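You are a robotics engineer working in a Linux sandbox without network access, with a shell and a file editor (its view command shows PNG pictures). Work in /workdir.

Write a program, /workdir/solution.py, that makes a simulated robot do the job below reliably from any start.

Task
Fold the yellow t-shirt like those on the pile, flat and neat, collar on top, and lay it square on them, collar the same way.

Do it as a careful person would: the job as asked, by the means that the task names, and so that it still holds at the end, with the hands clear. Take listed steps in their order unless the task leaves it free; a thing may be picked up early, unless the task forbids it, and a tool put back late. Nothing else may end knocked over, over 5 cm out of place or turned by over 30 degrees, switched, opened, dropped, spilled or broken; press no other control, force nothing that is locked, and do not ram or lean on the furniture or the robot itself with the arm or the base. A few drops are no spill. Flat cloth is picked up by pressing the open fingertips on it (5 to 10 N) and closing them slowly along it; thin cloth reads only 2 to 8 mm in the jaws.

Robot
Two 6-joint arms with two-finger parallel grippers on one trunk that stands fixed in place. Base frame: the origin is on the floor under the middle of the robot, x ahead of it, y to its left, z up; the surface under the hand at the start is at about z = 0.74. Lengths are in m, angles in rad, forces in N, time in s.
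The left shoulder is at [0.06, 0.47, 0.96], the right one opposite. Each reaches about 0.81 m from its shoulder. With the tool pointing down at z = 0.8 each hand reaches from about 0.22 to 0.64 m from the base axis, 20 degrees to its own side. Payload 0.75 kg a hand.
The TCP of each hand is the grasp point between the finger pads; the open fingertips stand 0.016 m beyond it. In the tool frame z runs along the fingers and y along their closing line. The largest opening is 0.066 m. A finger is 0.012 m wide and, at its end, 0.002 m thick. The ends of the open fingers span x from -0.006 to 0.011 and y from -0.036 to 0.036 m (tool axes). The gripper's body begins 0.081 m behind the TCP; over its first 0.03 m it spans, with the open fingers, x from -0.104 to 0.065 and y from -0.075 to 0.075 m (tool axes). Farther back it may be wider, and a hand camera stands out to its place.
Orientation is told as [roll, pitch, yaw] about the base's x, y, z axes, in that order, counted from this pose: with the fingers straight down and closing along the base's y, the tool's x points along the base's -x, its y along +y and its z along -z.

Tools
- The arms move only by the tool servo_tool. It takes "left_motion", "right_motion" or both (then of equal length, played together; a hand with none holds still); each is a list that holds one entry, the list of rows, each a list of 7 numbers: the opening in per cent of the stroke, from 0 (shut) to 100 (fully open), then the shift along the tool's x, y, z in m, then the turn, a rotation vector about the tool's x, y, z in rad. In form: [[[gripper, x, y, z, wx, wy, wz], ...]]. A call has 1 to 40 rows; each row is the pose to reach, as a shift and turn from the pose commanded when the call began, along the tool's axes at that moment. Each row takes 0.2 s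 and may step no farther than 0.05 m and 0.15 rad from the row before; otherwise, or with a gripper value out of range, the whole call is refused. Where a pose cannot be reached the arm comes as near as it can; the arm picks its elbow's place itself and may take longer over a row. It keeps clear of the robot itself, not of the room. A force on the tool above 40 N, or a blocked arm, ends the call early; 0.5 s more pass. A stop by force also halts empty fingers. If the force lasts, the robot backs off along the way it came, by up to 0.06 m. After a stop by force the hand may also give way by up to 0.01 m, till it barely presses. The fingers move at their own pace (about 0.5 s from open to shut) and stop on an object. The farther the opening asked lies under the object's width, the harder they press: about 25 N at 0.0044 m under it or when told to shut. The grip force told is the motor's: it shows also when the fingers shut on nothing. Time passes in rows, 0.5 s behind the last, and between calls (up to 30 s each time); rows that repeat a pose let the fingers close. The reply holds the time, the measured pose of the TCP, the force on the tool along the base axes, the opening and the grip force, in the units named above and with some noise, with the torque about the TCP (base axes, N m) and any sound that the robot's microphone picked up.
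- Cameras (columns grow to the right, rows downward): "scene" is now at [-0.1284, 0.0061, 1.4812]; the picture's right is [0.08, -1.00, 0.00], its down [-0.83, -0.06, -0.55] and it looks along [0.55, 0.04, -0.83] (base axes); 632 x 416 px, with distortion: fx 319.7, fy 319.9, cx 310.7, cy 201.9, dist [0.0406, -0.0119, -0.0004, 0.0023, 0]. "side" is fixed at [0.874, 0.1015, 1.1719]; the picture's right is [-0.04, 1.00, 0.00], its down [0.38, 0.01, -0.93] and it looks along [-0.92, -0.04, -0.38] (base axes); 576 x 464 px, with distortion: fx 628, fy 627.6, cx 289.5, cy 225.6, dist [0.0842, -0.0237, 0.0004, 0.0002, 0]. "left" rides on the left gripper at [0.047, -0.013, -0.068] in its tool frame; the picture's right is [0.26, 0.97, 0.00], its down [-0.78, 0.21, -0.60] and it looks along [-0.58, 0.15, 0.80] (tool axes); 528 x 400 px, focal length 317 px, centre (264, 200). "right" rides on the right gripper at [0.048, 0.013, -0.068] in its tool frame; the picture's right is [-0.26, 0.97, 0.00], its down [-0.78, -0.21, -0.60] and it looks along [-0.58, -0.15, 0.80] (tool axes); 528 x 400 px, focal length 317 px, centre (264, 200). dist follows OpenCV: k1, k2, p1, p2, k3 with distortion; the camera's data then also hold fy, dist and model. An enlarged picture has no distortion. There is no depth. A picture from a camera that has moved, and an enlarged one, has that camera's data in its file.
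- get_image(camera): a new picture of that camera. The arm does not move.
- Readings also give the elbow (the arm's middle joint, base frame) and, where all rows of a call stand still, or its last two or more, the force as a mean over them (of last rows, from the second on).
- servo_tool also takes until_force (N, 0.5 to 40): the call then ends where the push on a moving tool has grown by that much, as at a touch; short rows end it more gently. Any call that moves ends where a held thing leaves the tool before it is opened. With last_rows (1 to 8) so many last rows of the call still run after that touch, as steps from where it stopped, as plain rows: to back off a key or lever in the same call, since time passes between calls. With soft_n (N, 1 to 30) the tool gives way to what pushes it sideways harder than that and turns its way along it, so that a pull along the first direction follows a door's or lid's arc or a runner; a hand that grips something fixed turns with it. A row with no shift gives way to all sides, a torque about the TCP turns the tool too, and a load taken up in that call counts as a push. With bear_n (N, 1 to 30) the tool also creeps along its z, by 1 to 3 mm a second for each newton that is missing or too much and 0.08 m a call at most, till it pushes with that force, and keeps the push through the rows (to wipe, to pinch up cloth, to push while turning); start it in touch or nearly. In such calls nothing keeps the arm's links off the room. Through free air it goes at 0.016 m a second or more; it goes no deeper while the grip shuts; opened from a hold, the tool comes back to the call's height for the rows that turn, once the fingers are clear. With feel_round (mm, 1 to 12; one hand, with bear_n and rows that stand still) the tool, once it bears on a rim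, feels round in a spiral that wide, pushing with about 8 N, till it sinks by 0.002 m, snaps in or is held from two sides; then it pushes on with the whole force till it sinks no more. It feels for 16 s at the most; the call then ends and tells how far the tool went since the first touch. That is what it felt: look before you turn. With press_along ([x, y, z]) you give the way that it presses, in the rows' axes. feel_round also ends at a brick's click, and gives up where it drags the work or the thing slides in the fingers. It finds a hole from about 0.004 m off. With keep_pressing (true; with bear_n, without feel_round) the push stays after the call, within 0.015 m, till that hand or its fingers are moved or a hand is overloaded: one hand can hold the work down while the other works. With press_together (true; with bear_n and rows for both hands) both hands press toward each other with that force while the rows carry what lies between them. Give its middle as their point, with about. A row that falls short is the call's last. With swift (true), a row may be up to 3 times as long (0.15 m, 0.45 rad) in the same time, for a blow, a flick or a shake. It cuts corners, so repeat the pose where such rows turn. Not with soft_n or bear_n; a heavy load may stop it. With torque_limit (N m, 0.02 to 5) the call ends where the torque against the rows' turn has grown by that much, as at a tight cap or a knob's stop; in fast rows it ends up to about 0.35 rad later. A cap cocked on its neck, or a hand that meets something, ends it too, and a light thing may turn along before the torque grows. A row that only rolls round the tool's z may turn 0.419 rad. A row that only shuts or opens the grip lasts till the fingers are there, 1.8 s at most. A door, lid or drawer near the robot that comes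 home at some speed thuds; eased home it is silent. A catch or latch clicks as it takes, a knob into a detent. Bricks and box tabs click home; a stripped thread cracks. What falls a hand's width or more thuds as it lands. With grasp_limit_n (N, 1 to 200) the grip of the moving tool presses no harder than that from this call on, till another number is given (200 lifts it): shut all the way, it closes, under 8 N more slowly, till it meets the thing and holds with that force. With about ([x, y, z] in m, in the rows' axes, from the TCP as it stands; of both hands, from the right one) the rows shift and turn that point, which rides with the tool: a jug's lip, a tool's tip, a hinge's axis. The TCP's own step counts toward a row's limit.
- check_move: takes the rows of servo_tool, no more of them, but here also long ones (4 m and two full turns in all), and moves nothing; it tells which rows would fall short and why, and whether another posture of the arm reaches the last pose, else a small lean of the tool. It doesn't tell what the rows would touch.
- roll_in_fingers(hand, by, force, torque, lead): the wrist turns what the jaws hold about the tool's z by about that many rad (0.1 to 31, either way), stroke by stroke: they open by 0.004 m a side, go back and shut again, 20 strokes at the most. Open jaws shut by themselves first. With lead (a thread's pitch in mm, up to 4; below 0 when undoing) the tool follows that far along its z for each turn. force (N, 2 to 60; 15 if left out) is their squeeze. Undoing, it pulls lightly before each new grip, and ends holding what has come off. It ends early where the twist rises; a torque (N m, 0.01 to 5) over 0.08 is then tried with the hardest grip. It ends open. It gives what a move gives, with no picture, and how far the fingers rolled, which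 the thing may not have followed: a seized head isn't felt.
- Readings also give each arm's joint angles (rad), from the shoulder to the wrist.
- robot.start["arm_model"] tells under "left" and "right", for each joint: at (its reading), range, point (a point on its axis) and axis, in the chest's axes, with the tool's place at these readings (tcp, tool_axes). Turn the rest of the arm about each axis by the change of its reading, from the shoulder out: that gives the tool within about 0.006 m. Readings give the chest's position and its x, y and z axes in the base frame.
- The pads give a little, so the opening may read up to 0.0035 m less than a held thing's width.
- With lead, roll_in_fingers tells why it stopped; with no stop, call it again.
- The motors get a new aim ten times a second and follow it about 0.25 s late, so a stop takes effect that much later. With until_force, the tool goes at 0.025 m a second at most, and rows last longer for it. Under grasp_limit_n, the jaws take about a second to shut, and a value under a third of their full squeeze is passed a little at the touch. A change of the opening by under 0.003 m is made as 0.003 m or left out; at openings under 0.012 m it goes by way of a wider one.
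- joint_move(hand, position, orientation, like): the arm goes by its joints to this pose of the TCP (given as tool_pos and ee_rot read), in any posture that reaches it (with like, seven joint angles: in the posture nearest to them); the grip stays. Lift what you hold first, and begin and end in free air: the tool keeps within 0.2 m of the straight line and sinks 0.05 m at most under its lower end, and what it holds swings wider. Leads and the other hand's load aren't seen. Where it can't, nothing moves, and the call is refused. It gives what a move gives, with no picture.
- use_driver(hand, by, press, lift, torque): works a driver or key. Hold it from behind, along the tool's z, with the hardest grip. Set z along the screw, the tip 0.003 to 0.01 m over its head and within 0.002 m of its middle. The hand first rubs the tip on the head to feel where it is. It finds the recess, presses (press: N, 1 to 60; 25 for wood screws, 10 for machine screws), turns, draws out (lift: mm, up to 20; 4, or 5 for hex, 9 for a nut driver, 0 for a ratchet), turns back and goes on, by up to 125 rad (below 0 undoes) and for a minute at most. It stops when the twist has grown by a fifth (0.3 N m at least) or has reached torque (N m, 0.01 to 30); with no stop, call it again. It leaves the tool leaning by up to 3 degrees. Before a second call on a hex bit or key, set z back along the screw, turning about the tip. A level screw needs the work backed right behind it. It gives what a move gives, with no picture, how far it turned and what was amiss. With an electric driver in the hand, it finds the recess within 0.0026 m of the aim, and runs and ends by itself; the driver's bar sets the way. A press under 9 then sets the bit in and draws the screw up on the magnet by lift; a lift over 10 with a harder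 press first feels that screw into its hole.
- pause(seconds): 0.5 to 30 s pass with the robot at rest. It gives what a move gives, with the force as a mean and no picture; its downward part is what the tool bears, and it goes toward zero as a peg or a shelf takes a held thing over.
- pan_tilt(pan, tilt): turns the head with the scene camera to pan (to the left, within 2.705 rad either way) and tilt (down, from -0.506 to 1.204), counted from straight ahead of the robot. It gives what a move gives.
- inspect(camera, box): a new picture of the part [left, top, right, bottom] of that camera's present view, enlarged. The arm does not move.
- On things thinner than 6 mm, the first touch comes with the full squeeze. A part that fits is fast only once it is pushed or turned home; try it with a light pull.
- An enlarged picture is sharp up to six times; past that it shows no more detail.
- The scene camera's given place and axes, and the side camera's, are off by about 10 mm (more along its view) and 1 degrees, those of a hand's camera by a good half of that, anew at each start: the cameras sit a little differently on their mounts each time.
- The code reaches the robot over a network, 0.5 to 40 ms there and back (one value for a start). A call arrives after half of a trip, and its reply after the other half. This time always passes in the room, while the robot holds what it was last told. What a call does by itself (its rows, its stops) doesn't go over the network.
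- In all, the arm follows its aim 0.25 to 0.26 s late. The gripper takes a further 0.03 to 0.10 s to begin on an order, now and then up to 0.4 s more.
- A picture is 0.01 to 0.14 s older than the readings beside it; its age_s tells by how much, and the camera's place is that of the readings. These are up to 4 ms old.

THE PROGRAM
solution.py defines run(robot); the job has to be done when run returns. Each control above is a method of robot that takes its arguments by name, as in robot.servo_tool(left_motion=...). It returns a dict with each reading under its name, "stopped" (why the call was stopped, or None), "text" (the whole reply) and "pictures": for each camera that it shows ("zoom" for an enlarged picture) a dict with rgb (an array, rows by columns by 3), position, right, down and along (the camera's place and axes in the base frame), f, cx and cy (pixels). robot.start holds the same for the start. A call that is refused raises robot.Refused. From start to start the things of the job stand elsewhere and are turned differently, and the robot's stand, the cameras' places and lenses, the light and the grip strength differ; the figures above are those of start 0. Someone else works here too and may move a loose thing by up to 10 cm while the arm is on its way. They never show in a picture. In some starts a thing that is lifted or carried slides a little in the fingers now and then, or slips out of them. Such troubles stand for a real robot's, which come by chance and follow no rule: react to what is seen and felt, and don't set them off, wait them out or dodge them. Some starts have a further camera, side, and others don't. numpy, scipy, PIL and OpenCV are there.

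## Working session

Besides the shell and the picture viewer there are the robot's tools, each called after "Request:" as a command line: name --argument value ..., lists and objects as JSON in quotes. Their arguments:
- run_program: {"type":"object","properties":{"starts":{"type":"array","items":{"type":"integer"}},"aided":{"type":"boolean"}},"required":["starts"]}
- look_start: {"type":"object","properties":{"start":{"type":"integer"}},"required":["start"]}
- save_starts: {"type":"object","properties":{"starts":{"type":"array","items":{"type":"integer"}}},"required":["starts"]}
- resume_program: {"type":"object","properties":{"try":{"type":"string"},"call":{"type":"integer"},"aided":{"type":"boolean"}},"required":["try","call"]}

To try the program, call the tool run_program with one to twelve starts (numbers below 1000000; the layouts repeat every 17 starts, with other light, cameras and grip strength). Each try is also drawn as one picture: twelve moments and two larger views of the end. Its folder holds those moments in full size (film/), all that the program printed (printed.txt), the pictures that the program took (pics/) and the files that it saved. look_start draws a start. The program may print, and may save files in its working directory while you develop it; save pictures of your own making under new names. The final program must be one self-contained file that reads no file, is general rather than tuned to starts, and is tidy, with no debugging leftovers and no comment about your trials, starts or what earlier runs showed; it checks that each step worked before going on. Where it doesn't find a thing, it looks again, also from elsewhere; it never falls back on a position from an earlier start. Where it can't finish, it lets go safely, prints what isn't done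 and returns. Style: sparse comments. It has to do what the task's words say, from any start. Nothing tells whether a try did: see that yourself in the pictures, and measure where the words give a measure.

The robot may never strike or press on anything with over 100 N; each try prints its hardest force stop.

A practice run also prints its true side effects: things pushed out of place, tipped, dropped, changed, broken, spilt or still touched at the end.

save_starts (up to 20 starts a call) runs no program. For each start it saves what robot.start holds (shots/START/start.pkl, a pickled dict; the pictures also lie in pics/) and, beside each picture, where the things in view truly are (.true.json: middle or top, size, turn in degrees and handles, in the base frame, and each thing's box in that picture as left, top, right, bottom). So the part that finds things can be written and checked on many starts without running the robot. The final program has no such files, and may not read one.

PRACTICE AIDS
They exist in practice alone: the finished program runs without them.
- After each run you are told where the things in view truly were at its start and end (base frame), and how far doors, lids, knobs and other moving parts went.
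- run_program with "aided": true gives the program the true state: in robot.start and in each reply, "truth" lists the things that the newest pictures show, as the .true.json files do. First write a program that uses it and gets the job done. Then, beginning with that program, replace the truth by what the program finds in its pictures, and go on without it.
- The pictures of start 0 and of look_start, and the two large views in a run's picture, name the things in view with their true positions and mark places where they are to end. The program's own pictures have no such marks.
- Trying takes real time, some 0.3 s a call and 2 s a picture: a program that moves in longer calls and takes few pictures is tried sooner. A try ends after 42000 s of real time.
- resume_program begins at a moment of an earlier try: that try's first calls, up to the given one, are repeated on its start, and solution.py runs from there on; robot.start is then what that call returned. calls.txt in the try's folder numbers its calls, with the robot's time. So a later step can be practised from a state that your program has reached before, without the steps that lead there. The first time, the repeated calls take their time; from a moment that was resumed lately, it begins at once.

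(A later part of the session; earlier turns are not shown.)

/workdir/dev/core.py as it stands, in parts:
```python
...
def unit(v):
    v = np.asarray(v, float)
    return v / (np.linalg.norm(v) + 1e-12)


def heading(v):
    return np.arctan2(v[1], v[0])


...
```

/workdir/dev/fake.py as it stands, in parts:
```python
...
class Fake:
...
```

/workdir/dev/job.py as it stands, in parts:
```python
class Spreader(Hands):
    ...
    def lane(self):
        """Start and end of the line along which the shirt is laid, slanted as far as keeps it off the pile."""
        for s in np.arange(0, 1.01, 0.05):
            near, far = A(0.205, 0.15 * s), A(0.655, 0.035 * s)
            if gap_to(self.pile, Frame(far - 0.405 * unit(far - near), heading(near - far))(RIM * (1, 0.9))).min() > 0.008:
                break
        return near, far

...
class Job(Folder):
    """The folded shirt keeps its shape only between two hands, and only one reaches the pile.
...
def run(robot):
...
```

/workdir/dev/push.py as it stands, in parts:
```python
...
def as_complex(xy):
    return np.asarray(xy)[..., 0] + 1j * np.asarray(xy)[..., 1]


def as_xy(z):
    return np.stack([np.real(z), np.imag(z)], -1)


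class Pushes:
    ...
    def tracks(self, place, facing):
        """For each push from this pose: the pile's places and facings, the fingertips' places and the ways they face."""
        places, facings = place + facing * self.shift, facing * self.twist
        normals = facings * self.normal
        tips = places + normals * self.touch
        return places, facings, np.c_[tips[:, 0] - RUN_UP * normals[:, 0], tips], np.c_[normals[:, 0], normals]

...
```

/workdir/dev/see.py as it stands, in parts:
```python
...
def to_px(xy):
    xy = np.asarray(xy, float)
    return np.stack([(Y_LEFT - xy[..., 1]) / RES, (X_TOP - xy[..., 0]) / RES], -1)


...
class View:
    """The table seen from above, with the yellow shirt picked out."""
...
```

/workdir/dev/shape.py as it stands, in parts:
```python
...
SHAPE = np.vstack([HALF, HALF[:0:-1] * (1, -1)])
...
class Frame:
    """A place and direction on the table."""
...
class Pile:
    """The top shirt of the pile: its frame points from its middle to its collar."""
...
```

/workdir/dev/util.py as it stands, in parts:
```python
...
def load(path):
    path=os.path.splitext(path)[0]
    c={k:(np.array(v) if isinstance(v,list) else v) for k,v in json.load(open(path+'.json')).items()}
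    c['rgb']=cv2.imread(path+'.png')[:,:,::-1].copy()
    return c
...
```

```bash
cd /workdir/dev; cat job.py
```

```text
class Spreader(Hands):
    """From a heap to a shirt that lies flat and face down, its collar toward the robot."""

    def look(self, z=TABLE + 0.006):
        view = self.eyes.seek(lambda: self.eyes.shirt(z), 'yellow shirt')
        keep(self, view, sys._getframe(1).f_code.co_name)  #D
        return view

    def find_pile(self):
        self.pile = self.eyes.seek(self.eyes.pile, 'pile').frame
        return self.pile

    def take_ends(self, view, ends, hover=0.04):
        self.pinch({h: (view.hold(h, xy, 0.016), heading(view.outward(xy))) for h, xy in ends.items()}, view.centre, hover=hover)

    def share(self, view, ends):
        """Gives each hand one of two points, or None where they are out of reach."""
        for left, right in (sorted(ends, key=lambda p: -p[1]), sorted(ends, key=lambda p: p[1])):
            hands = {'left': left, 'right': right}
            if left[1] > right[1] - 0.03 and np.linalg.norm(left - right) > 0.21 and \
                    all(np.linalg.norm(view.hold(h, xy) - xy) < 0.05 for h, xy in hands.items()):
                return hands

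    def draw_out(self, view, point):
        """Hangs the shirt from one point and draws it out to the left; the hand keeps hold."""
        self.take_ends(view, {'left': point}, 0.07)
        start, end = A(0.33, -0.12), A(0.46, min(0.42, self.eyes.left_edge - 0.1))
        R = tool(self.yaw['left'])
        self.carry([{'left': (lift(start + A(0.03, 0.08), 1.2), R), 'step': 0.08}, {'left': (lift(start, 1.31), R), 'step': 0.06},
                    {'left': (None,), 'rows': 2}] +
                   [{'left': (lift(xy, z), R), 'step': 0.07} for xy, z in trail(start, end, 1.3, TABLE + 0.03)], swift=True)

    def lay_out(self, drop):
        """Stretches the shirt between the hands and lays it down toward the robot."""
        rim = A([0.27, -0.28], [0.33, -0.26], [0.39, -0.21], [0.45, -0.18], [0.56, -0.17])
        y = next((y for y in np.arange(0.0, 0.1, 0.005) if gap_to(self.pile, rim + A(0, y)).min() > 0.011), 0.1)
        top = TABLE + drop + 0.03
        span = self.hold_up(A(0.53, y + 0.02), top, 0.56) + 0.005
        far, near = A(0.62, y), A(0.27, y)
        self.carry([self.pair(far, top - 0.03, span)] + [self.pair(xy, z, span) for xy, z in trail(far, near, top - 0.03, TABLE + 0.008)],
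                   step=0.06, swift=True)
        self.ends = [self.tip(h) for h in HANDS]
        self.let_go()

    def front_faces_me(self):
        mid = (self.arms.pos('left') + self.arms.pos('right')) / 2
        chest = mid + np.array([[0, y, z] for y in np.arange(-0.11, 0.11, 0.004) for z in np.arange(-0.36, -0.16, 0.004)])
        cam = self.eyes.whole()
        u, v = np.round(project(cam, chest)).astype(int).T
        warm, _, _, hue = (m[v, u] for m in colours(cam['rgb'].astype(np.float32)))
        share = np.mean(warm & (hue < np.percentile(hue[warm], 70) - 0.13)) if warm.any() else 0.0
        log('print share', share)  #D
        return share > 0.03

    def lane(self):
        """Start and end of the line along which the shirt is laid, slanted as far as keeps it off the pile."""
        for s in np.arange(0, 1.01, 0.05):
            near, far = A(0.205, 0.15 * s), A(0.655, 0.035 * s)
            if gap_to(self.pile, Frame(far - 0.405 * unit(far - near), heading(near - far))(RIM * (1, 0.9))).min() > 0.008:
                break
        return near, far

    def lay_by_hem(self, view, corners, may_turn=True):
        """Hangs the shirt by its hem corners and lays it face down, hem away, still held; turns it round first if need be."""
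        along = heading(corners['left'] - corners['right'])
        holds = {}
        for h, xy in corners.items():
            yaw = pinch_yaw(h, view.hold(h, xy), along)
            holds[h] = view.hold(h, xy, 0.012, yaw, 0.015), yaw
        self.pinch(holds, view.centre, opening=0.03)
        near, far = self.lane()
        top = TABLE + 0.44
        span = self.hold_up(A(0.45, near[1] / 2 + 0.02), top, 0.3) + 0.004
        if may_turn and self.front_faces_me():
            start, end = A(0.45, 0.2), A(0.39, -0.02)
            legs = [self.pair(start, top, span, 0.5)]
            legs += [self.pair(xy, z, span - 0.01, t) for (xy, z), t in zip(trail(start, end, top - 0.12, TABLE + 0.015), (1.0, 1.45, 1.7, 1.75))]
            self.carry(legs, step=0.06, swift=True)
            spots = {'left': self.tip('right'), 'right': self.tip('left')}
            self.let_go()
            view = self.look()
            out = unit(spots['left'] - spots['right'])
            corners = {h: view.nearest(spots[h] + 0.04 * SIDE[h] * out + 0.03 * spin(-np.pi / 2) @ out) for h in HANDS}
            return self.lay_by_hem(view, corners, False)
        slant = heading(far - near)
        self.carry([self.pair(near, top, span, slant), {**self.pair(near, top - 0.012, span, slant), 'rows': 2}] +
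                   [self.pair(xy, z, span, slant) for xy, z in trail(near, far, top - 0.012, TABLE + 0.008)], step=0.055, swift=True)
        self.yaw = {h: self.yaw[h] + slant for h in HANDS}
        st(self.arms, 'laid')  #D

    def hem_corners(self, view):
        match = Match(view, BOTTOM)
        log('hem score', round(match.score, 2))  #D
        if match.score > 0.86:
            return self.share(view, [view.nearest(match.frame(HEM * (1, s) + A(-0.02, 0.02 * s))) for s in (1, -1)])

    def sleeve_ends(self, view):
        match, s = max(((Match(view, TOP & (RIM[:, 1] * s > 0.05)), s) for s in (1, -1)), key=lambda m: m[0].score)
        log('sleeve score', round(match.score, 2))  #D
        if match.score > 0.84:
            local = match.frame.local(view.edge)
            other = view.edge[np.argmax(local @ A(0.5, -s) - 2 * np.maximum(-0.2 - local[:, 0], 0))]
            return self.share(view, [view.nearest(match.frame(CUFF * (1, s) + A(0, 0.02 * s))), other])

    def free_corner(self, view):
        """The corner that hung lowest between the last two holds, and how low."""
        depth = (view.edge - self.ends[0]) @ spin(np.pi / 2) @ unit(self.ends[1] - self.ends[0])
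        return view.edge[abs(depth).argmax()], abs(depth).max()

    def next_corners(self, view):
        corner, depth = self.free_corner(view)
        ends = [view.nearest(p + 0.04 * unit(p - q)) for p, q in (self.ends, self.ends[::-1])]
        ends.sort(key=lambda p: abs(np.linalg.norm(p - corner) - 0.3))
        if depth > 0.16:
            return self.share(view, [corner, ends[0]]) or self.share(view, [corner, ends[1]])

    def loose_tip(self, view, done):
        tips = [t for t in view.tips() if np.linalg.norm(view.hold('left', t[1]) - t[1]) < 0.04] or [(0, view.centre, A(0, 0))]
        if done[-1:] in (['ends'], ['pair']):
            corner = self.free_corner(view)[0]
            return min(tips, key=lambda t: np.linalg.norm(t[1] - corner))[1]
        if done[-1:] == ['drawn']:
            tips = sorted(tips, key=lambda t: -np.linalg.norm(t[1] - A(0.46, 0.42)))
            return tips[min(len(tips) - 1, int(done[-2:] == ['drawn'] * 2 and len(done) % 2 == 0))][1]
        return max(tips, key=lambda t: t[0] - 0.06 * t[2] @ outward('left', t[1]))[1]

    def lies_flat(self, view):
        match = Match(view, RIM[:, 0] > -0.35)
        collar = match.fit[YOKE].mean()
        log('flat score', round(match.score, 2), 'yoke', round(collar, 2), match.frame.origin.round(3), round(np.degrees(match.frame.angle)))  #D
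        if match.score > 0.5 and collar > 0.7 and abs(match.frame.angle) > 2.7 and view.print.sum() < 100:
            return match.frame

    def spread(self):
        """Gives the flat shirt's frame; the hands still hold its hem corners."""
        done = []
        for _ in range(24):
            view = self.look()
            log(done)  #D
            if time.time() - T0 > GUARD: break  #D
            pile = self.eyes.pile(glance=True)
            self.pile = pile.frame if pile.found else self.pile
            hem = done[-3:] != ['hem'] * 3 and self.hem_corners(view)
            pair = done[-2:] != ['pair'] * 2 and (self.sleeve_ends(view) or done[-1:] == ['ends'] and self.next_corners(view))
            try:
                if hem:
                    self.lay_by_hem(view, hem)
                    frame = self.lies_flat(self.look())
                    if frame:
                        return frame
                    self.let_go(50)
                    done.append('hem')
                elif pair:
                    self.take_ends(view, pair)
                    self.lay_out(0.42)
                    done.append('pair')
                else:
                    self.draw_out(view, self.loose_tip(view, done))
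                    view = self.look()
                    end = view.farthest(self.tip('left'))
                    length = np.linalg.norm(end - self.tip('left'))
                    log('length', length)  #D
                    if length > 0.385 and np.linalg.norm(view.hold('right', end) - end) < 0.04:
                        self.take_ends(view, {'right': end})
                        self.lay_out(0.33)
                        done.append('ends')
                    else:
                        self.let_go()
                        done.append('drawn')
            except Setback:
                log('setback', sys.exc_info()[1])  #D
                self.put_down()
        raise Setback('the shirt would not lie flat')

    def put_down(self):
        a = self.arms
        holding = [h for h in self.held if not self.empty(h) and a.cmd[h][0][2] > 0.87]
        if holding:
            a.go({h: self.place(h, A(0.38, 0.1 + 0.17 * SIDE[h]), TABLE + 0.06, tool()) for h in holding}, step=0.07, swift=True)
        self.let_go()


class Folder(Spreader):
    """From the flat shirt to a folded one, its fold toward the robot."""

    HALF_WIDTH = 0.087

    def arch(self, h, goal, height, drift=0.0):
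        start = self.tip(h)
        self.carry([{h: self.place(h, start + t * (goal - start) + t ** 0.7 * drift, TABLE + 0.02 + up * height)}
                    for t, up in ((0.2, 0.75), (0.5, 1.0), (0.8, 0.7), (1.0, 0.2))], step=0.035)

    def turn_in(self, h, frame, to):
        """Lays what the hand holds on the shirt, this far from its middle line."""
        u, v = frame.local(self.tip(h))
        goal = frame(A(u + 0.003, -SIDE[h] * to))
        self.arch(h, goal, min(0.045, 0.5 * abs(abs(v) - to)))
        self.set_down({h: (goal, TABLE + 0.012, None)})
        self.let_go(40, hands=(h,))

    def take_side(self, h, view, frame, xy):
        """Pinches the cloth just inside its side at xy; gives the place held, along the shirt and out from its middle."""
        yaw = pinch_yaw(h, view.hold(h, xy), frame.angle)
        self.pinch({h: (view.hold(h, xy, 0.01, yaw, 0.015), yaw)}, frame(frame.local(xy) * (0.95, 0)), opening=0.03, rise=0.01)
        return frame.local(self.tip(h)) * (1, -SIDE[h])

    def fold_flap(self, h, view, frame):
        """Takes the sleeve on the hand's side and folds that side in, drawing the side seam taut."""
        s, station, pull = -SIDE[h], -0.13, 0.015
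        u, v = self.take_side(h, view, frame, frame(A(station, s * reach_out(view, frame, s, station))))
        to = 2 * self.HALF_WIDTH - v + 0.04
        self.arch(h, frame(A(u, s * to)), 0.25 * (v - to) + 0.016, pull * way(frame.angle))
        edge = reach_out(self.look(), frame, s, -0.062, 0.023)
        log('   flap from', round(u, 3), round(v, 3), 'at', frame.local(self.tip(h)).round(3), 'edge', round(edge, 3))  #D
        to = s * frame.local(self.tip(h))[1] - np.clip(2 * (edge + 0.003 - self.HALF_WIDTH), -0.008, 0.05)
        self.set_down({h: (frame(A(u + pull, s * to)), TABLE + 0.018, None)})
        self.let_go(45, frame(A(0, -0.01 * s)) - frame.origin)

    def fold_sides(self, frame):
        for h in HANDS:
            self.turn_in(h, frame, 0.045)
        view = self.look()
        neck = Match(view, SHOULDERS, frame).frame.origin
        frame = Frame(neck, heading(neck - frame(A(-0.4, 0))))
        log('refit', frame.origin.round(3), round(np.degrees(frame.angle), 1))  #D
        self.profile(view, frame)  #D
        for h in HANDS:
            self.fold_flap(h, view, frame)
            view = self.look()
            self.profile(view, frame)  #D
        for _ in range(3):
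            v = frame.local(view.edge)[:, 1]
            if abs(v).max() < self.HALF_WIDTH + 0.017:
                break
            h = 'right' if v[abs(v).argmax()] > 0 else 'left'
            log('tuck', h, frame.local(view.edge[abs(v).argmax()]).round(3))  #D
            out = self.take_side(h, view, frame, view.edge[abs(v).argmax()])[1]
            self.turn_in(h, frame, 2 * self.HALF_WIDTH - out - 0.005)
            view = self.look()
            self.profile(view, frame)  #D
        widths = [sum(reach_out(view, frame, s, u, 0.025) for s in (1, -1)) for u in np.arange(-0.025, -0.4, -0.05)]
        self.require(0.135 < min(widths) and max(widths) < 0.205, 'the sides are not folded evenly')
        return view, frame

    def profile(self, view, frame):  #D
        for h in HANDS: log('   profile', h, [int(1000 * reach_out(view, frame, -SIDE[h], k, 0.025)) for k in np.arange(-0.025, -0.42, -0.05)])  #D

    def take_shoulders(self, view, frame):
        """Nips both edges of the strip below the collar; gives the points taken and how far the collar stands beyond them."""
        for attempt in range(3):
            u, v = frame.local(view.edge).T
            collar = u[abs(v) < 0.075].max()
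            station = min(collar - 0.055, frame.local(A(0.275, frame.origin[1]))[0])
            edges = {h: frame(A(station, -SIDE[h] * reach_out(view, frame, -SIDE[h], station))) for h in HANDS}
            thinner = self.nip({h: (edges[h], way(frame.angle + SIDE[h] * np.pi / 2)) for h in HANDS}, 0.04 + 0.004 * attempt, 0.42, 0.008)
            close(self, 'nipped')  #D
            if thinner > (0.0025 if attempt < 2 else 0.001):
                return edges, collar - station
            self.unnip()
            view = self.look()
        raise Setback('the shoulders were not caught')

    def fold_half(self, view, frame):
        """Rolls the shoulders over in a low arc, which keeps the sleeves inside, and lays them on the hem."""
        edges, collar = self.take_shoulders(view, frame)
        start, span = (edges['left'] + edges['right']) / 2, np.linalg.norm(edges['left'] - edges['right']) - 0.012
        yaw = wrap(frame.angle + np.pi)

        def leg(xy, z, rolled, ease=0.0):
            half = (span - ease) / 2 * way(yaw + np.pi / 2)
            return {'spin': 0.25, **{h: self.place(h, xy + SIDE[h] * half, TABLE + z, edge_tool(
                h, yaw + 0.15 * rolled * SIDE[h], 0.9 + 0.1 * rolled, 2.75 * rolled * SIDE[h])) for h in HANDS}}

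        rise = (0.02, 0.055, 0.12, 0.012), (0.08, 0.09, 0.4), (0.17, 0.1, 0.65)
        self.carry([leg(start + x * way(yaw), *rest) for x, *rest in rise], step=0.04, swift=True)
        close(self, 'raised')  #D
        u, v = frame.local(self.look().edge).T
        end = u < u.min() + 0.04
        hem = np.median(u[end & (abs(v - v[end].mean()) < 0.05)]) if np.ptp(v[end]) > 0.08 else u.min()
        corners = v[u < hem + 0.05]
        goal = frame(A(hem - 0.045 + collar, (corners.min() + corners.max()) / 4))
        log('hem end', round(hem, 3), 'goal', goal.round(3), 'from', start.round(3), 'span', round(span, 3))  #D
        fall = (0.75, 0.085, 0.87), (0.97, 0.055, 1.0)
        self.carry([leg(start + t * (goal - start), *rest) for t, *rest in fall] + [{**leg(goal, 0.026, 1.0), 'step': 0.025}], step=0.035, swift=True)
        st(self.arms, 'landed')  #D
        close(self, 'landed')  #D
        self.unclasp()

    def bundle(self, about, ground):
        bundle = Bundle(self.look(ground + 0.017), about)
        bundle.flaw()  #D
        return bundle

    def require(self, fine, flaw):
        """Starts the job afresh over a flaw, or notes it when no try is left."""
        if not fine:
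            log('FLAW', flaw)  #D
            if self.tries_left:
                raise Setback(flaw)
            self.flaws.add(flaw)


class Job(Folder):
    """The folded shirt keeps its shape only between two hands, and only one reaches the pile.

    So the pile is slid up to the shirt, takes it on, and is slid back to its place."""

    def __init__(self, robot):
        super().__init__(robot)
        self.pile = self.home = None
        self.tries_left = 0
        self.flaws = set()

    def push(self, h, tips, turns, leans):
        """Runs the open fingertips along these stations, just above the table; gives whether the pile was still there."""
        a = self.arms
        yaws = turns + nearest_yaw(h, tips[4], turns[4]) - turns[4]
        tools = [tool(yaw, lean * way(to)) for yaw, lean, to in zip(yaws, leans, turns)]
        path = [lift(xy - self.eyes.offset(h), TABLE + 0.011) - 0.016 * R[:, 2] for xy, R in zip(tips, tools)]
        self.carry({h: (path[0] + 0.13 * UP, tools[0], 100)}, step=0.1, swift=True)
        if self.eyes.has_moved(self.pile):
            log('PILE MOVED')  #D
            self.park((h,))
            return False
        lag = 0.004
        for part in ([0], [1, 2, 3], [5, 7]) if np.linalg.norm(tips[-1] - tips[1]) > 0.1 else ([0], [1, 7]):
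            if not a.go([{h: (path[k] - lag * UP, tools[k]), 'step': 0.025 if k else 0.04} for k in part]):
                st(a, 'PUSH STOP')  #D
                break
            st(a, 'pushing', (h,))  #D
            log('   tips z', (a.pos(h) + 0.016 * a.pose(h)[1][:, 2])[2].round(4))  #D
            lag = np.clip(self.lag(h)[2], -0.006, 0.004) if part[0] else 0.003 * way(turns[0]) @ outward(h, tips[0])
        close(self, 'pushed', (h,))  #D
        a.go([{h: (a.cmd[h][0] + lift(-back * way(turns[-1]), up),)} for back, up in ((0.018, 0.004), (0.024, 0.1))])
        self.park((h,))
        self.pile = Frame(self.pile.origin, self.pile.angle + turns[-1] - turns[0])
        return True

    def slide_pile(self, find, goal, pushes, square):
        """Pushes the pile, which find() locates, until it lies at the goal."""
        for _ in range(10):
            self.pile = find()
            log('pile at', self.pile.origin.round(3), round(np.degrees(self.pile.angle)), 'goal', goal.origin.round(3), round(np.degrees(goal.angle)))  #D
            if np.linalg.norm(self.pile.origin - goal.origin) < 0.022 and abs(wrap(self.pile.angle - goal.angle)) < square:
                return True
            before = self.pile
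            if self.push(*pushes.first(self.pile, goal)):
                self.home = self.home or before
        return False

    def fetch_pile(self, bundle):
        frame = bundle.frame
        place = frame(A(-(bundle.size[0] + FOLDED[0]) / 2 - 0.036, 0))
        dock = Frame(np.maximum(place, (0.322 + 0.09 * abs(np.sin(frame.angle)), -1)), frame.angle)
        rim = frame(traced(BOX * bundle.size, 0.035)[0])
        if not self.slide_pile(self.find_pile, dock, Pushes(ANY_LEAN, rim[rim[:, 0] < frame.origin[0]]), 0.14):
            raise Setback('the pile would not slide up to the shirt')

    def take_fold(self, about):
        """Nips both corners of the fold; gives the bundle and the points held in its frame."""
        for attempt in range(3):
            bundle = self.bundle(about, TABLE)
            inward = {h: way(bundle.frame.angle - SIDE[h] * np.pi / 4) for h in HANDS}
            corners = {h: bundle.edge[np.argsort(bundle.edge @ inward[h])[:8]].mean(0) for h in HANDS}
            thinner = self.nip({h: (corners[h], inward[h]) for h in HANDS}, 0.048 + 0.003 * attempt, 0.55, 0.012)
            close(self, 'corners')  #D
            if thinner > 0.003:
                return bundle, {h: bundle.frame.local(corners[h] + 0.012 * inward[h]) for h in HANDS}
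            self.unnip()
        raise Setback('the fold was not caught')

    def draw_onto_pile(self, about):
        """Lifts the fold so high that the rest of the shirt only brushes over the pile, and lays it down square."""
        bundle, holds = self.take_fold(about)
        pile = self.eyes.pile()
        log('pile seen', pile.found and self.pile.local(pile.frame.origin).round(3))  #D
        if pile.found and np.linalg.norm(pile.frame.origin - self.pile.origin) > 0.02:
            self.pile = pile.frame
        start, shift = bundle.frame, self.pile(A(0.014, 0)) - bundle.frame.origin

        def poses(t, z):
            frame = Frame(start.origin + t * shift, start.angle + min(1, 1.5 * t) * wrap(self.pile.angle - start.angle))
            return {h: (frame(holds[h]), PILE_TOP + z, edge_tool(h, frame.angle + SIDE[h] * (np.pi / 4 - 0.2 * t), 0.55 - 0.3 * t)) for h in HANDS}

        arc = (0.02, 0.02), (0.1, 0.065), (0.3, 0.1), (0.5, 0.12), (0.72, 0.12), (0.87, 0.08), (0.97, 0.04)
        arc = [(t, 0.04 + (z - 0.04) * V('high') if z > 0.04 else z) for t, z in arc]  #D
        for part in arc[:2], arc[2:]:
            self.carry([{h: self.place(h, *pose) for h, pose in poses(t, z).items()} for t, z in part], step=0.025)
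            st(self.arms, 'towing')  #D
        self.set_down(poses(1.0, 0.022))
        close(self, 'there')  #D
        self.unnip()

    def stack(self, about):
        bundle = self.bundle(about, TABLE)
        shot(self, 'folded')  #D
        self.require(not bundle.flaw(), bundle.flaw())
        self.fetch_pile(bundle)
        self.draw_onto_pile(bundle.frame.angle)
        bundle = self.bundle(self.pile.angle, PILE_TOP)
        shot(self, 'stacked')  #D
        self.require(not bundle.flaw(), bundle.flaw())
        corners = self.pile.local(bundle.frame(BOX * bundle.size))
        log('on pile', self.pile.local(bundle.frame.origin).round(3), round(np.degrees(wrap(bundle.frame.angle - self.pile.angle))), 'corners', (corners - BOX * FOLDED).round(3).tolist())  #D
        self.require(abs(corners - BOX * FOLDED).max() < 0.023, 'the shirt does not lie square on the pile')
        return bundle

    def return_pile(self, bundle):
        under = Frame(bundle.frame.local(self.pile.origin), self.pile.angle - bundle.frame.angle)

        def find():
            top = self.bundle(self.pile.angle, PILE_TOP).frame
            return Frame(top(under.origin), top.angle + under.angle)

        if self.home and not self.slide_pile(find, self.home, Pushes(FORWARD_LEAN), 0.2):
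            self.flaws.add('the pile is not quite back in its place')
        shot(self, 'home')  #D

    def clear_up(self):
        """Lifts the shirt clear of the pile, if it lies on it, and puts the pile back."""
        view = self.look(PILE_TOP)
        for _ in range(3):
            gap = gap_to(self.pile, view.points)
            if (gap < -0.01).sum() < 300 or self.eyes.pile().found:
                break
            firm = (view.depth[view.mask] > 0.015) & reaches('left', view.points)
            on_top = firm & (gap < -0.03)
            i = np.argmax(view.points[:, 1] - 9 * ~on_top) if on_top.any() else np.argmax(gap - 9 * ~firm)
            self.pinch({'left': (view.points[i], 0.0)}, view.centre, hover=0.06, ground=PILE_TOP if on_top.any() else TABLE)
            self.carry([{'left': (lift(xy, z),)} for xy, z in ((view.points[i], 1.2), (A(0.45, 0.33), 1.2), (A(0.5, 0.36), 0.8))], step=0.06, swift=True)
            self.let_go()
            view = self.look(PILE_TOP)
        if not self.slide_pile(self.find_pile, self.home, Pushes(ANY_LEAN, view.edge[::25]), 0.2):
            raise Setback('the pile would not slide back')
        self.home = None

    def do(self, tries=4):
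        tries = V('tries')  #D
        self.calibrate()
        self.find_pile()
        log('pile', self.pile.origin, np.degrees(self.pile.angle))  #D
        for self.tries_left in reversed(range(tries)):
            try:
                view, frame = self.fold_sides(self.spread())
                self.fold_half(view, frame)
                bundle = self.stack(wrap(frame.angle + np.pi))
                break
            except Setback as why:
                log('FAILED', why)  #D
                print('Setback:', why)
                self.put_down()
                if self.home:
                    self.clear_up()
                if not self.tries_left:
                    raise
        self.return_pile(bundle)


GUARD = 4500  #D
def V(name): return {'tries': 1, 'high': (0.5, 0.75, 1.0)[VARIANT % 3]}[name]  #D


def run(robot):
    global VARIANT; VARIANT = layout(robot) if shirt(robot.start) else 2  #D
    job = Job(robot)
    try:
        job.do()
    except (Setback, robot.Refused) as why:
        job.put_down()
        print('Not done: the shirt is not folded on the pile in its place;', why)
        return
    print('Not quite done: ' + '; '.join(sorted(job.flaws)) if job.flaws else 'Done: the folded shirt lies on the pile.')
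```

```bash
cd /workdir/dev; cat fake.py; cat dry.py; cat d3.py; cat util.py; cat big.py zz.py
```

```text
"""Dry run of a program against a robot that only checks the rows' limits."""
import sys,pickle,json,numpy as np,importlib.util
from scipy.spatial.transform import Rotation as Rot
sys.path.insert(0,'/workdir/dev')
from ik import ik
DOWN=np.diag([-1.,1,-1])
from scipy.spatial import cKDTree
def blk(x,y,z): return np.stack(np.meshgrid(*[np.linspace(a,b,max(2,int((b-a)/0.012)+1)) for a,b in(x,y,z)]),-1).reshape(-1,3)
PTS=np.vstack([blk((-0.104,0.065),(-0.03,0.03),(-0.13,-0.081)),blk((-0.04,0.02),(-0.075,0.075),(-0.11,-0.081)),blk((0.025,0.075),(-0.03,0.03),(-0.1,-0.055)),blk((-0.03,0.03),(-0.03,0.03),(-0.22,-0.13)),blk((-0.008,0.011),(-0.02,0.02),(-0.08,0.016))])
def gap(a,b):
    if np.linalg.norm(a[0]-b[0])>0.36: return 1
    return cKDTree(a[0]+PTS@a[1].T).query(b[0]+PTS@b[1].T)[0].min()
class Fake:
    class Refused(Exception): pass
    def __init__(s,k):
        s.start=pickle.load(open(f'/workdir/shots/{k}/start.pkl','rb'))
        s.start['truth']=json.load(open(f'/workdir/shots/{k}/pics/000_scene.true.json'))['things']
        s.j={}; s.r=dict(s.start); s.r['text']=''
    def servo_tool(s,**kw):
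        track={}; r=s.r=dict(s.r); m=3 if kw.get('swift') else 1
        for h in('left','right'):
            if h+'_motion' in kw:
                rows=np.array(kw[h+'_motion'][0]); assert len(rows)<=40; json.dumps(kw)
                assert (rows[:,0]>=0).all() and (rows[:,0]<=100).all()
                z=np.vstack([np.zeros(7),rows])
                assert np.linalg.norm(np.diff(z[:,1:4],axis=0),axis=1).max()<=0.05*m
                Q=Rot.from_rotvec(z[:,4:]); assert (Q[:-1].inv()*Q[1:]).magnitude().max()<=0.15*m
                if np.linalg.norm(np.diff(z[:,4:],axis=0),axis=1).max()>0.15*m: print('rotvec diff',np.linalg.norm(np.diff(z[:,4:],axis=0),axis=1).max())
                R=Rot.from_euler('xyz',r[h+'_ee_rot']).as_matrix()@DOWN
                for q in rows:
                    sl=s.mod.slack(h,r[h+'_tool_pos']+R@q[1:4],R@Rot.from_rotvec(q[4:]).as_matrix())
                    P=r[h+'_tool_pos']+R@q[1:4]; M=R@Rot.from_rotvec(q[4:]).as_matrix(); track.setdefault(h,[]).append((P,M)); j=ik(h,P,M); j0=s.j.get(h,j); s.j[h]=j
                    if j[4]<0.25 or j[4]>2.15 or abs(j[5])>2.95 or abs(j[3])>2.5 or np.abs(j-j0).max()>0.62: print('JOINT',h,P.round(3),j.round(2),np.abs(j-j0).max().round(2))
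                    low=min((P+M@np.array([x,y,-0.075]))[2] for x in(-0.104,0.075) for y in(-0.075,0.075) if abs(x)<1) if 0 else min((P+M@np.array(c))[2] for c in([0.075,0.03,-0.06],[0.075,-0.03,-0.06],[-0.104,0.03,-0.081],[-0.104,-0.03,-0.081],[0.02,0.075,-0.081],[0.02,-0.075,-0.081],[-0.04,0.075,-0.081],[-0.04,-0.075,-0.081]))
                    if low<0.742: print('LOW',h,P.round(3),low.round(3))
                    if sl<-0.008: print('OUT OF REACH',h,(r[h+'_tool_pos']+R@q[1:4]).round(3),sl)
                r[h+'_tool_pos']=(r[h+'_tool_pos']+R@rows[-1,1:4]).round(4).tolist()
                r[h+'_ee_rot']=Rot.from_matrix(R@Q[-1].as_matrix()@DOWN).as_euler('xyz').tolist()
                r[h+'_width']=max(0.005,rows[-1,0]*0.00066); n=len(rows)
        for i in range(n):
            g=gap(*[track[h][i] if h in track else (np.array(r[h+'_tool_pos']),Rot.from_euler('xyz',r[h+'_ee_rot']).as_matrix()@DOWN) for h in('left','right')])
            if g<0.035: print('HANDS CLOSE',round(g,3),[track[h][i][0].round(3) for h in track])
        for h in('left','right'): r[h+'_force']=[0,0,10]
        r['t']+=0.2*n+0.5
        return r
    def inspect(s,**kw):
        r=dict(s.r); r['pictures']={'zoom':s.start['pictures']['scene']}; return r
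    def __getattr__(s,n): return lambda **kw:s.r
if __name__=='__main__':
    import os; os.makedirs('/tmp/fake',exist_ok=True); os.chdir('/tmp/fake')
    sp=importlib.util.spec_from_file_location('sol','/workdir/solution.py'); m=importlib.util.module_from_spec(sp); sp.loader.exec_module(m)
    for k in sys.argv[1:]:
        f=Fake(int(k)); f.mod=m; m.run(f)
"""Dry run of the stages on drawn views."""
import sys,os; sys.path.insert(0,'/workdir/dev')
from fake import *
import cv2
os.makedirs('/tmp/fake',exist_ok=True); os.chdir('/tmp/fake')
sp=importlib.util.spec_from_file_location('sol','/workdir/solution.py'); m=importlib.util.module_from_spec(sp); sp.loader.exec_module(m)
A=m.A
m.shot=lambda *a:None; m.hand_shot=m.shot; m.keep=lambda *a:None; m.st=lambda *a:None
def draw(poly):
    im=np.zeros((m.ROWS,m.COLS,3),np.uint8); im[:]=(80,110,150); cv2.fillPoly(im,[np.round(m.to_px(poly)).astype(np.int32)],(220,180,60))
    return m.View(im.astype(np.float32),np.ones(im.shape[:2],bool))
def mk(k,variant=0):
    f=Fake(k); f.mod=m; m.VARIANT=variant
    j=m.Job.__new__(m.Job); m.Hands.__init__(j,f); j.eyes.left_edge=0.6; j.inset=0.016
    T=([t for t in json.load(open(f'/workdir/shots/{k}/pics/000_scene.true.json'))['things'] if 'white' in t['name']]+[{'centre':[0.41,-0.449],'yaw':-60}])[0]
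    p=m.Pile.__new__(m.Pile); p.found=True; p.z=0.78; p.frame=m.Frame(T['centre'][:2],np.radians(T['yaw']+90)); p.size=A(0.22,0.18); p.corners=p.frame(m.BOX*p.size)
    j.pile=p; j.eyes.pile=lambda z:p
    return j
def stage(n,j): print('--',n,round(j.robot.r['t'],1))
def box(a,b,w=0.095): return A([a,w],[b,w],[b,-w],[a,-w])
if __name__=='__main__':
  m.log=lambda *a: print('      ',*a) if a[0] in ('tow','miss','bundle','half','hem end') else None
  for arg in sys.argv[1:]:
    k,var=map(int,arg.split(':'))
    j=mk(k,var); near,far=j.lane(); print('=====',k,var,'lane',near,far)
    v=draw(A([0.3,0.0],[0.5,0.0],[0.5,0.2],[0.3,0.2])); j.eyes.shirt=lambda z=0:v
    if arg==sys.argv[1]:
      stage('draw',j); j.draw_out(v,j.loose_tip(v,[])); j.pinch({'right':(A(0.33,0.04),-2.0)},v.centre); stage('lay',j); j.lay_out(0.33); print(j.next_corners(v),j.loose_tip(v,['ends']),j.loose_tip(v,['drawn']*2))
      stage('sleeves',j); j.pinch({'right':(A(0.53,-0.06),-0.8),'left':(A(0.27,0.3),1.9)},v.centre); j.lay_out(0.42)
    fr=m.Frame((0.11,0.05),np.pi); v=draw(fr(m.SHAPE)); hands=j.hem_corners(v)
    j.front_faces_me=lambda:arg==sys.argv[1]
    v1=draw(m.Frame((0.39,-0.02),1.75)(m.SHAPE+A(0.4,0))); j.eyes.shirt=lambda z=0:v1
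    stage('hem',j); j.lay_by_hem(v,hands)
    fr=m.Frame(far-0.405*m.unit(far-near),m.heading(near-far)); v=draw(fr(m.SHAPE*(1,1))); print(j.lies_flat(v).origin)
    strip=draw(fr(box(0.0,-0.415))); one=draw(fr(np.c_[m.SHAPE[:,0],m.SHAPE[:,1].clip(-0.095,0.2)])); vs=[draw(fr(m.SHAPE.clip(-1,0.2))),one,one,strip,strip]; j.eyes.shirt=lambda z=0:vs.pop(0)
    stage('sides',j); v,fr=j.fold_sides(fr)
    vs=[draw(fr(box(-0.05,-0.4)))]+[draw(fr(box(-0.2,-0.42)))]*12; stage('half',j); j.fold_half(v,fr)
    cur=[m.Frame(fr(A(-0.31,0)),fr.angle+np.pi)]; j.eyes.shirt=lambda z=0:draw(cur[0](m.BOX*m.FOLDED))
    un=j.unclasp
    def un2(*a): un(*a); cur[0]=m.Frame(j.pile.frame(A(*np.random.randn(2))*0.02),j.pile.frame.angle+0.15*np.random.randn())
    j.unclasp=un2
    stage('stack',j); j.stack(cur[0].angle); stage('end',j)
import sys,time; sys.path.insert(0,'/workdir/dev')
from dry import *
m.close=lambda *a:None; m.tr=lambda *a:None
m.log=lambda *a: print('      ',*a) if a[0] in ('   push',) else None
np.random.seed(0)
for k in map(int,sys.argv[1:]):
    j=mk(k); near,far=j.lane(); print('=====',k,j.pile.frame.origin,round(np.degrees(j.pile.frame.angle)))
    slant=m.heading(far-near); home=j.pile.frame
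    cur={'b':m.Frame(far-0.062*m.way(slant),slant)}
    size=A(0.21,0.195)
    j.eyes.shirt=lambda z=0:draw((cur['b'] or j.pile.frame)(m.BOX*size))
    first=m.Pushes.__dict__.get('orig') or m.Pushes.first; m.Pushes.orig=first
    def f2(s,frame,goal):
        t=time.process_time(); h,tips,normals,leans=first(s,frame,goal); t=time.process_time()-t
        if t>0.4: print('slow',t)
        j.pile.frame=m.Frame(m.as_xy(s.last[0])+0.004*np.random.randn(2),np.angle(s.last[1])+0.03*np.random.randn())
        return h,tips,normals,leans
    m.Pushes.first=f2
    do=m.__dict__.get('do') or m.draw_onto; m.do=do
    def d2(*a): stage('docked',j); do(*a); cur['b']=None; stage('towed',j)
    m.draw_onto=d2
    m.stack(j,slant); stage('end',j); print('   off',(j.pile.frame.origin-home.origin).round(3),round(np.degrees(j.pile.frame.angle-home.angle)))
import json,numpy as np,cv2,glob,sys,os
sys.path.insert(0,'/workdir/dev')
from core import *
def load(path):
    path=os.path.splitext(path)[0]
    c={k:(np.array(v) if isinstance(v,list) else v) for k,v in json.load(open(path+'.json')).items()}
    c['rgb']=cv2.imread(path+'.png')[:,:,::-1].copy()
    return c
def top(c,x=(0.15,1.05),y=(-0.85,0.85),res=0.002,z=0.74,grid=0.1):
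    X,Y=np.meshgrid(np.arange(x[1],x[0],-res),np.arange(y[1],y[0],-res),indexing='ij')
    uv=project(c,np.stack([X,Y,X*0+z],-1)).astype(np.float32)
    im=cv2.remap(c['rgb'],uv[...,0],uv[...,1],cv2.INTER_LINEAR)[:,:,::-1].copy()
    if grid:
        for gx in np.arange(-1,1.2,grid):
            r=int(round((x[1]-gx)/res)); cv2.putText(im,'%.2f'%gx,(0,r),0,.35,(255,255,255))
            for gy in np.arange(-1,1.2,grid):
                q=int(round((y[1]-gy)/res)); cv2.drawMarker(im,(q,r),(255,255,255),0,5)
                cv2.putText(im,'%.1f'%gy,(q,10),0,.35,(255,255,255))
    return im
def sheet(ims,cols,out,w=None):
    if w: ims=[cv2.resize(i,(w,int(i.shape[0]*w/i.shape[1])),interpolation=cv2.INTER_AREA) for i in ims]
    H=max(i.shape[0] for i in ims);W=max(i.shape[1] for i in ims)
    S=np.zeros((H*((len(ims)+cols-1)//cols),W*cols,3),np.uint8)
    for k,i in enumerate(ims): S[k//cols*H:k//cols*H+i.shape[0],k%cols*W:k%cols*W+i.shape[1]]=i
    cv2.imwrite(out,S)
"""big.py RUN regex cols w starts...: crops around the cloth."""
from util import *
import re
exec(open('/workdir/dev/see.py').read())
def tile(f,w,span=0.54):
    if f.endswith('.jpg'):
        im=cv2.imread(f); m=opened(colours(im[:,:,::-1].astype(np.float32))[1],2); m=biggest(m); q=np.argwhere(m)
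        c=(q.min(0)+q.max(0))//2 if len(q) else (200,300); r=int(max(75,np.ptp(q,axis=0).max()*0.7)) if len(q) else 200
        im=cv2.getRectSubPix(im,(2*r,2*r),(float(c[1]),float(c[0])))
    else:
        im=cv2.imread(f); J=json.load(open(f[:-8]+'.json')); T=J['truth']
        m=biggest(opened(colours(im[:,:,::-1].astype(np.float32))[1],2)); q=np.argwhere(m); c=(q.min(0)+q.max(0))//2; r=int(max(80,np.ptp(q,axis=0).max()*0.56))
        for gx in np.arange(0.2,0.9,0.05):
            for gy in np.arange(-0.7,0.7,0.05): im[tuple(np.round(to_px((gx,gy))).astype(int)[::-1])]=255
        if T:
            for p,k in zip(T['own_corners']+[T['neck']],[(255,0,0),(255,0,0),(0,0,255),(0,0,255),(255,0,255)]): cv2.circle(im,tuple(np.round(to_px(p[:2])).astype(int)),1,k,-1)
        for p in J['marks']: cv2.drawMarker(im,tuple(to_px(p[:2]).astype(int)),(255,255,255),1,6,1)
        im=cv2.getRectSubPix(im,(2*r,2*r),(float(c[1]),float(c[0])))
    o=cv2.resize(im,(w,w),interpolation=cv2.INTER_CUBIC)
    cv2.putText(o,re.search(r'(\d+)_start(\d+)',f).expand(r'\1/\2 ')+os.path.basename(f).replace('_raw','')[1:-4],(2,14),0,.5,(255,255,255),1)
    return o
if __name__=='__main__':
    run,pat,cols,w=sys.argv[1],sys.argv[2],int(sys.argv[3]),int(sys.argv[4]); ims=[]
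    for k in sys.argv[5:] or sorted({int(d.split('start')[1]) for d in glob.glob(f'/workdir/runs/{run}_start*')}):
        fs=sorted(glob.glob(f'/workdir/runs/{run}_start{k}/v*_raw.png')+glob.glob(f'/workdir/runs/{run}_start{k}/[vw]*.jpg'),key=lambda f:os.path.basename(f)[1:])
        ims+=[tile(f,w) for f in fs if re.search(pat,os.path.basename(f))]
    sheet(ims,cols,'/workdir/dev/s.png')
"""zz.py RUN regex cols w starts...: any jpgs, uncropped."""
from util import *
import re
run,pat,cols,w=sys.argv[1],sys.argv[2],int(sys.argv[3]),int(sys.argv[4]); ims=[]
for k in sys.argv[5:]:
    for f in sorted(glob.glob(f'/workdir/runs/{run}_start{k}/*.jpg'),key=lambda f:os.path.basename(f)[1:]):
        b=os.path.basename(f)
        if re.search(pat,b):
            im=cv2.imread(f); s=min(w/im.shape[1],w*0.62/im.shape[0]); im=cv2.resize(im,None,fx=s,fy=s,interpolation=cv2.INTER_AREA)
            o=np.zeros((int(w*0.62)+1,w+1,3),np.uint8); o[:im.shape[0],:im.shape[1]]=im
            cv2.putText(o,f'{k} {b[:-4]}',(2,14),0,.5,(255,255,255),1); ims.append(o)
sheet(ims,cols,'/workdir/dev/s.png')
```

```bash
cd /workdir/dev; cat > dry.py <<'EOF'
"""Dry run of the whole job on drawn views: dry.py START[:mode]..."""
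import sys,os,time; sys.path.insert(0,'/workdir/dev')
from fake import *
import cv2
os.makedirs('/tmp/fake',exist_ok=True); os.chdir('/tmp/fake')
sp=importlib.util.spec_from_file_location('sol','/workdir/solution.py'); m=importlib.util.module_from_spec(sp); sp.loader.exec_module(m)
A=m.A
DEV=hasattr(m,'keep')
if DEV:
    m.shot=m.keep=m.st=m.close=m.tr=lambda *a:None
    m.log=lambda *a: print('      ',*a) if a[0] in ('   push','hem end','FLAW','FAILED','on pile','tuck') else None
def draw(poly,ink=None):
    im=np.zeros((m.ROWS,m.COLS,3),np.uint8); im[:]=(80,110,150); cv2.fillPoly(im,[np.round(m.to_px(poly)).astype(np.int32)],(220,180,60))
    if ink is not None: cv2.fillPoly(im,[np.round(m.to_px(ink)).astype(np.int32)],(220,110,40))
    return m.View(im.astype(np.float32),np.ones(im.shape[:2],bool))
def box(a,b,w=0.088): return A([a,w],[b,w],[b,-w],[a,-w])
class World:
    pass
def trial(k,mode):
    f=Fake(k); f.mod=m; m.VARIANT=0
    j=m.Job(f); j.calibrate=lambda:None; j.eyes.left_edge=0.6; W=World()
    T=([t for t in json.load(open(f'/workdir/shots/{k}/pics/000_scene.true.json'))['things'] if 'white' in t['name']]+[{'centre':[0.41,-0.449],'yaw':-60}])[0]
    W.pile=home=m.Frame(T['centre'][:2],np.radians(T['yaw']+90)); W.views=[]; W.on=False; W.tries=0
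    def pile(glance=False):
        p=m.Pile.__new__(m.Pile); p.found=not W.on; p.frame=W.pile; return p
    j.eyes.pile=pile
    size=A(0.215,0.195)
    def bundle(fr): return draw(fr(m.BOX*size),fr(m.BOX*(0.07,0.08)))
    def shirt(z):
        if W.on: return bundle(m.Frame(W.pile(A(0.05 if mode=='redo' and W.tries==1 else 0,0)),W.pile.angle))
        return W.views.pop(0) if len(W.views)>1 else W.views[0]
    j.eyes.shirt=shirt
    def hook(name,before=None,after=None):
        fn=getattr(j,name)
        def g(*a,**kw):
            print('--',name,round(f.r['t'],1))
            if before: before(*a)
            r=fn(*a,**kw)
            if after: after(*a)
            return r
        setattr(j,name,g)
    def pre_spread():
        W.tries+=1; j.pile=W.pile; near,far=j.lane(); W.fr=m.Frame(far-0.405*m.unit(far-near),m.heading(near-far))
        heap=draw(A([0.3,0.0],[0.5,0.0],[0.5,0.2],[0.3,0.2])); long=draw(A([0.33,-0.02],[0.39,-0.04],[0.5,0.42],[0.42,0.44]))
        W.views=([heap,long] if mode else [])+[draw(m.Frame((0.11,0.05),np.pi)(m.SHAPE)),draw(W.fr(m.SHAPE))]; j.front_faces_me=lambda:False
    def pre_sides(fr):
        one=draw(fr(np.c_[m.SHAPE[:,0],m.SHAPE[:,1].clip(-0.088,0.2)])); strip=draw(fr(box(0,-0.415)))
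        ear=draw(fr(A([0,0.088],[-0.33,0.088],[-0.415,0.15],[-0.415,-0.088],[0,-0.088])))
        W.views=[draw(fr(m.SHAPE)),one,one,strip]+([ear] if mode else [])+[strip]
    def pre_half(v,fr):
        W.views=[draw(fr(box(-0.05,-0.4))),bundle(m.Frame(fr(A(-0.335,0)),fr.angle+np.pi))]
    def post_push(h,tips,turns,leans):
        P=W.P; i=np.argmin(abs(P.tracks(m.as_complex(W.pile.origin),np.exp(1j*W.pile.angle))[2]-m.as_complex(tips)).sum(1))
        pl,fa=P.tracks(m.as_complex(W.pile.origin),np.exp(1j*W.pile.angle))[:2]
        W.pile=m.Frame(m.as_xy(pl[i,-1])+0.004*np.random.randn(2),np.angle(fa[i,-1])+0.03*np.random.randn())
    def pre_slide(find,goal,pushes,sq): W.P=pushes
    def on(*a): W.on=True
    def pre_clear():
        pin=j.pinch
        def p2(*a,**k): pin(*a,**k); W.on=False; j.pinch=pin; W.views=[draw(A([0.45,0.25],[0.6,0.25],[0.6,0.45],[0.45,0.45]))]
        j.pinch=p2
    hook('spread',pre_spread); hook('fold_sides',pre_sides); hook('fold_half',pre_half); hook('push',None,post_push); hook('slide_pile',pre_slide)
    hook('draw_onto_pile',None,on); hook('clear_up',pre_clear); hook('return_pile')
    if DEV: m.V=lambda n:{'tries':3,'high':1.0}[n]; m.layout=lambda r:0
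    J=m.Job; m.Job=lambda r:j
    try: m.run(f)
    finally: m.Job=J
    print('   end t',round(f.r['t']),'off',(W.pile.origin-home.origin).round(3),round(np.degrees(W.pile.angle-home.angle)))
np.random.seed(0)
for arg in sys.argv[1:]:
    k,_,mode=arg.partition(':'); print('=====',arg); trial(int(k),mode)
EOF
./mk.sh core.py e1.py see.py shape.py act.py push.py job.py; ls ../shots; python3 dry.py 9 0:redo 2>&1 | tail -80
```

```text
built
0
1
10
11
12
13
14
15
16
2
3
4
5
6
7
8
9
===== 9
-- spread 1.5
-- fold_sides 13.0
-- fold_half 44.2
       hem end -0.399 goal [0.639 0.007] from [0.305 0.025] span 0.166
-- slide_pile 59.0
          push right side 90.0 aside 0.018 slip -0.04 to (0.325+0.011j) -2.0 cost 0.015 0.0 [0.33 0.33 0.33 0.33 0.33 0.33 0.33 0.33]
-- push 59.0
-- draw_onto_pile 69.2
JOINT left [0.488 0.108 0.762] [-0.68  0.65 -0.78 -0.23  0.25 -1.25] 0.04
JOINT left [0.488 0.108 0.763] [-0.68  0.65 -0.78 -0.23  0.25 -1.25] 0.0
       on pile [-0. -0.] 2 corners [[-0.007, 0.012], [-0.001, 0.003], [0.007, -0.012], [0.001, -0.003]]
-- return_pile 84.2
-- slide_pile 84.2
          push left side -90.0 aside -0.012 slip 0.02 to (0.35-0.182j) 11.0 cost 0.012 0.011 [0.33 0.33 0.33 0.33 0.33 0.33 0.33 0.33]
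-- push 84.2
          push right side -90.0 aside -0.024 slip 0.02 to (0.39-0.289j) 22.0 cost 0.011 0.002 [0.33 0.33 0.33 0.33 0.33 0.33 0.33 0.33]
-- push 93.2
Done: the folded shirt lies on the pile.
   end t 102 off [0.008 0.005] -2
===== 0:redo
-- spread 1.5
-- fold_sides 38.0
       tuck right [-0.412  0.148]
-- fold_half 79.1
       hem end -0.399 goal [ 0.64 -0.  ] from [0.305 0.   ] span 0.164
-- slide_pile 93.9
          push right side 180.0 aside 0.013 slip -0.2 to (0.349-0.338j) -4.0 cost 0.012 0.015 [-0.16  0.16  0.16  0.33  0.33  0.33  0.33  0.33]
-- push 93.9
          push right side 90.0 aside -0.01 slip 0.11 to (0.319+0.008j) -1.0 cost 0.015 0.002 [0.33 0.33 0.33 0.33 0.33 0.33 0.33 0.33]
-- push 102.9
-- draw_onto_pile 112.9
       on pile [0.051 0.001] -2 corners [[0.05, 0.004], [0.058, 0.011], [0.052, -0.002], [0.044, -0.009]]
       FLAW the shirt does not lie square on the pile
       FAILED the shirt does not lie square on the pile
Setback: the shirt does not lie square on the pile
-- clear_up 129.5
-- slide_pile 140.9
          push left side -90.0 aside -0.042 slip 0.34 to (0.428-0.22j) 13.0 cost 0.015 0.016 [0.33 0.33 0.33 0.33 0.33 0.33 0.33 0.58]
-- push 140.9
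          push right side -90.0 aside -0.012 slip 0.38 to (0.509-0.393j) -13.0 cost 0.016 0.001 [0.33 0.33 0.33 0.33 0.33 0.33 0.33 0.33]
-- push 150.3
-- spread 159.3
-- fold_sides 195.8
       tuck right [-0.412  0.148]
-- fold_half 236.9
       hem end -0.399 goal [ 0.64 -0.  ] from [0.305 0.   ] span 0.164
-- slide_pile 251.7
          push right side 180.0 aside -0.005 slip -0.09 to (0.351-0.35j) -3.0 cost 0.012 0.015 [-0.16  0.    0.16  0.33  0.33  0.33  0.33  0.33]
-- push 251.7
          push right side 90.0 aside -0.012 slip 0.01 to (0.354-0.211j) 4.0 cost 0.011 0.013 [0.33 0.33 0.33 0.33 0.33 0.33 0.33 0.33]
-- push 260.5
          push right side 180.0 aside 0.013 slip -0.11 to (0.333-0.216j) 4.0 cost 0.009 0.013 [0.33 0.33 0.33 0.33 0.33 0.33 0.33 0.33]
-- push 268.5
          push right side 90.0 aside 0.006 slip -0.01 to (0.321+0.015j) -0.0 cost 0.013 0.001 [0.33 0.33 0.33 0.33 0.33 0.33 0.33 0.33]
-- push 275.4
-- draw_onto_pile 284.8
       on pile [ 0. -0.] -1 corners [[-0.003, 0.005], [0.005, 0.007], [0.003, -0.005], [-0.005, -0.007]]
-- return_pile 299.6
-- slide_pile 299.6
          push left side -90.0 aside -0.042 slip 0.25 to (0.404-0.18j) 22.0 cost 0.014 0.018 [0.33 0.33 0.33 0.33 0.33 0.33 0.33 0.33]
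-- push 299.6
          push right side -90.0 aside -0.006 slip 0.36 to (0.506-0.396j) -16.0 cost 0.018 0.0 [0.33 0.33 0.33 0.33 0.33 0.33 0.33 0.33]
-- push 309.0
Done: the folded shirt lies on the pile.
   end t 318 off [0.003 0.006] -4
```

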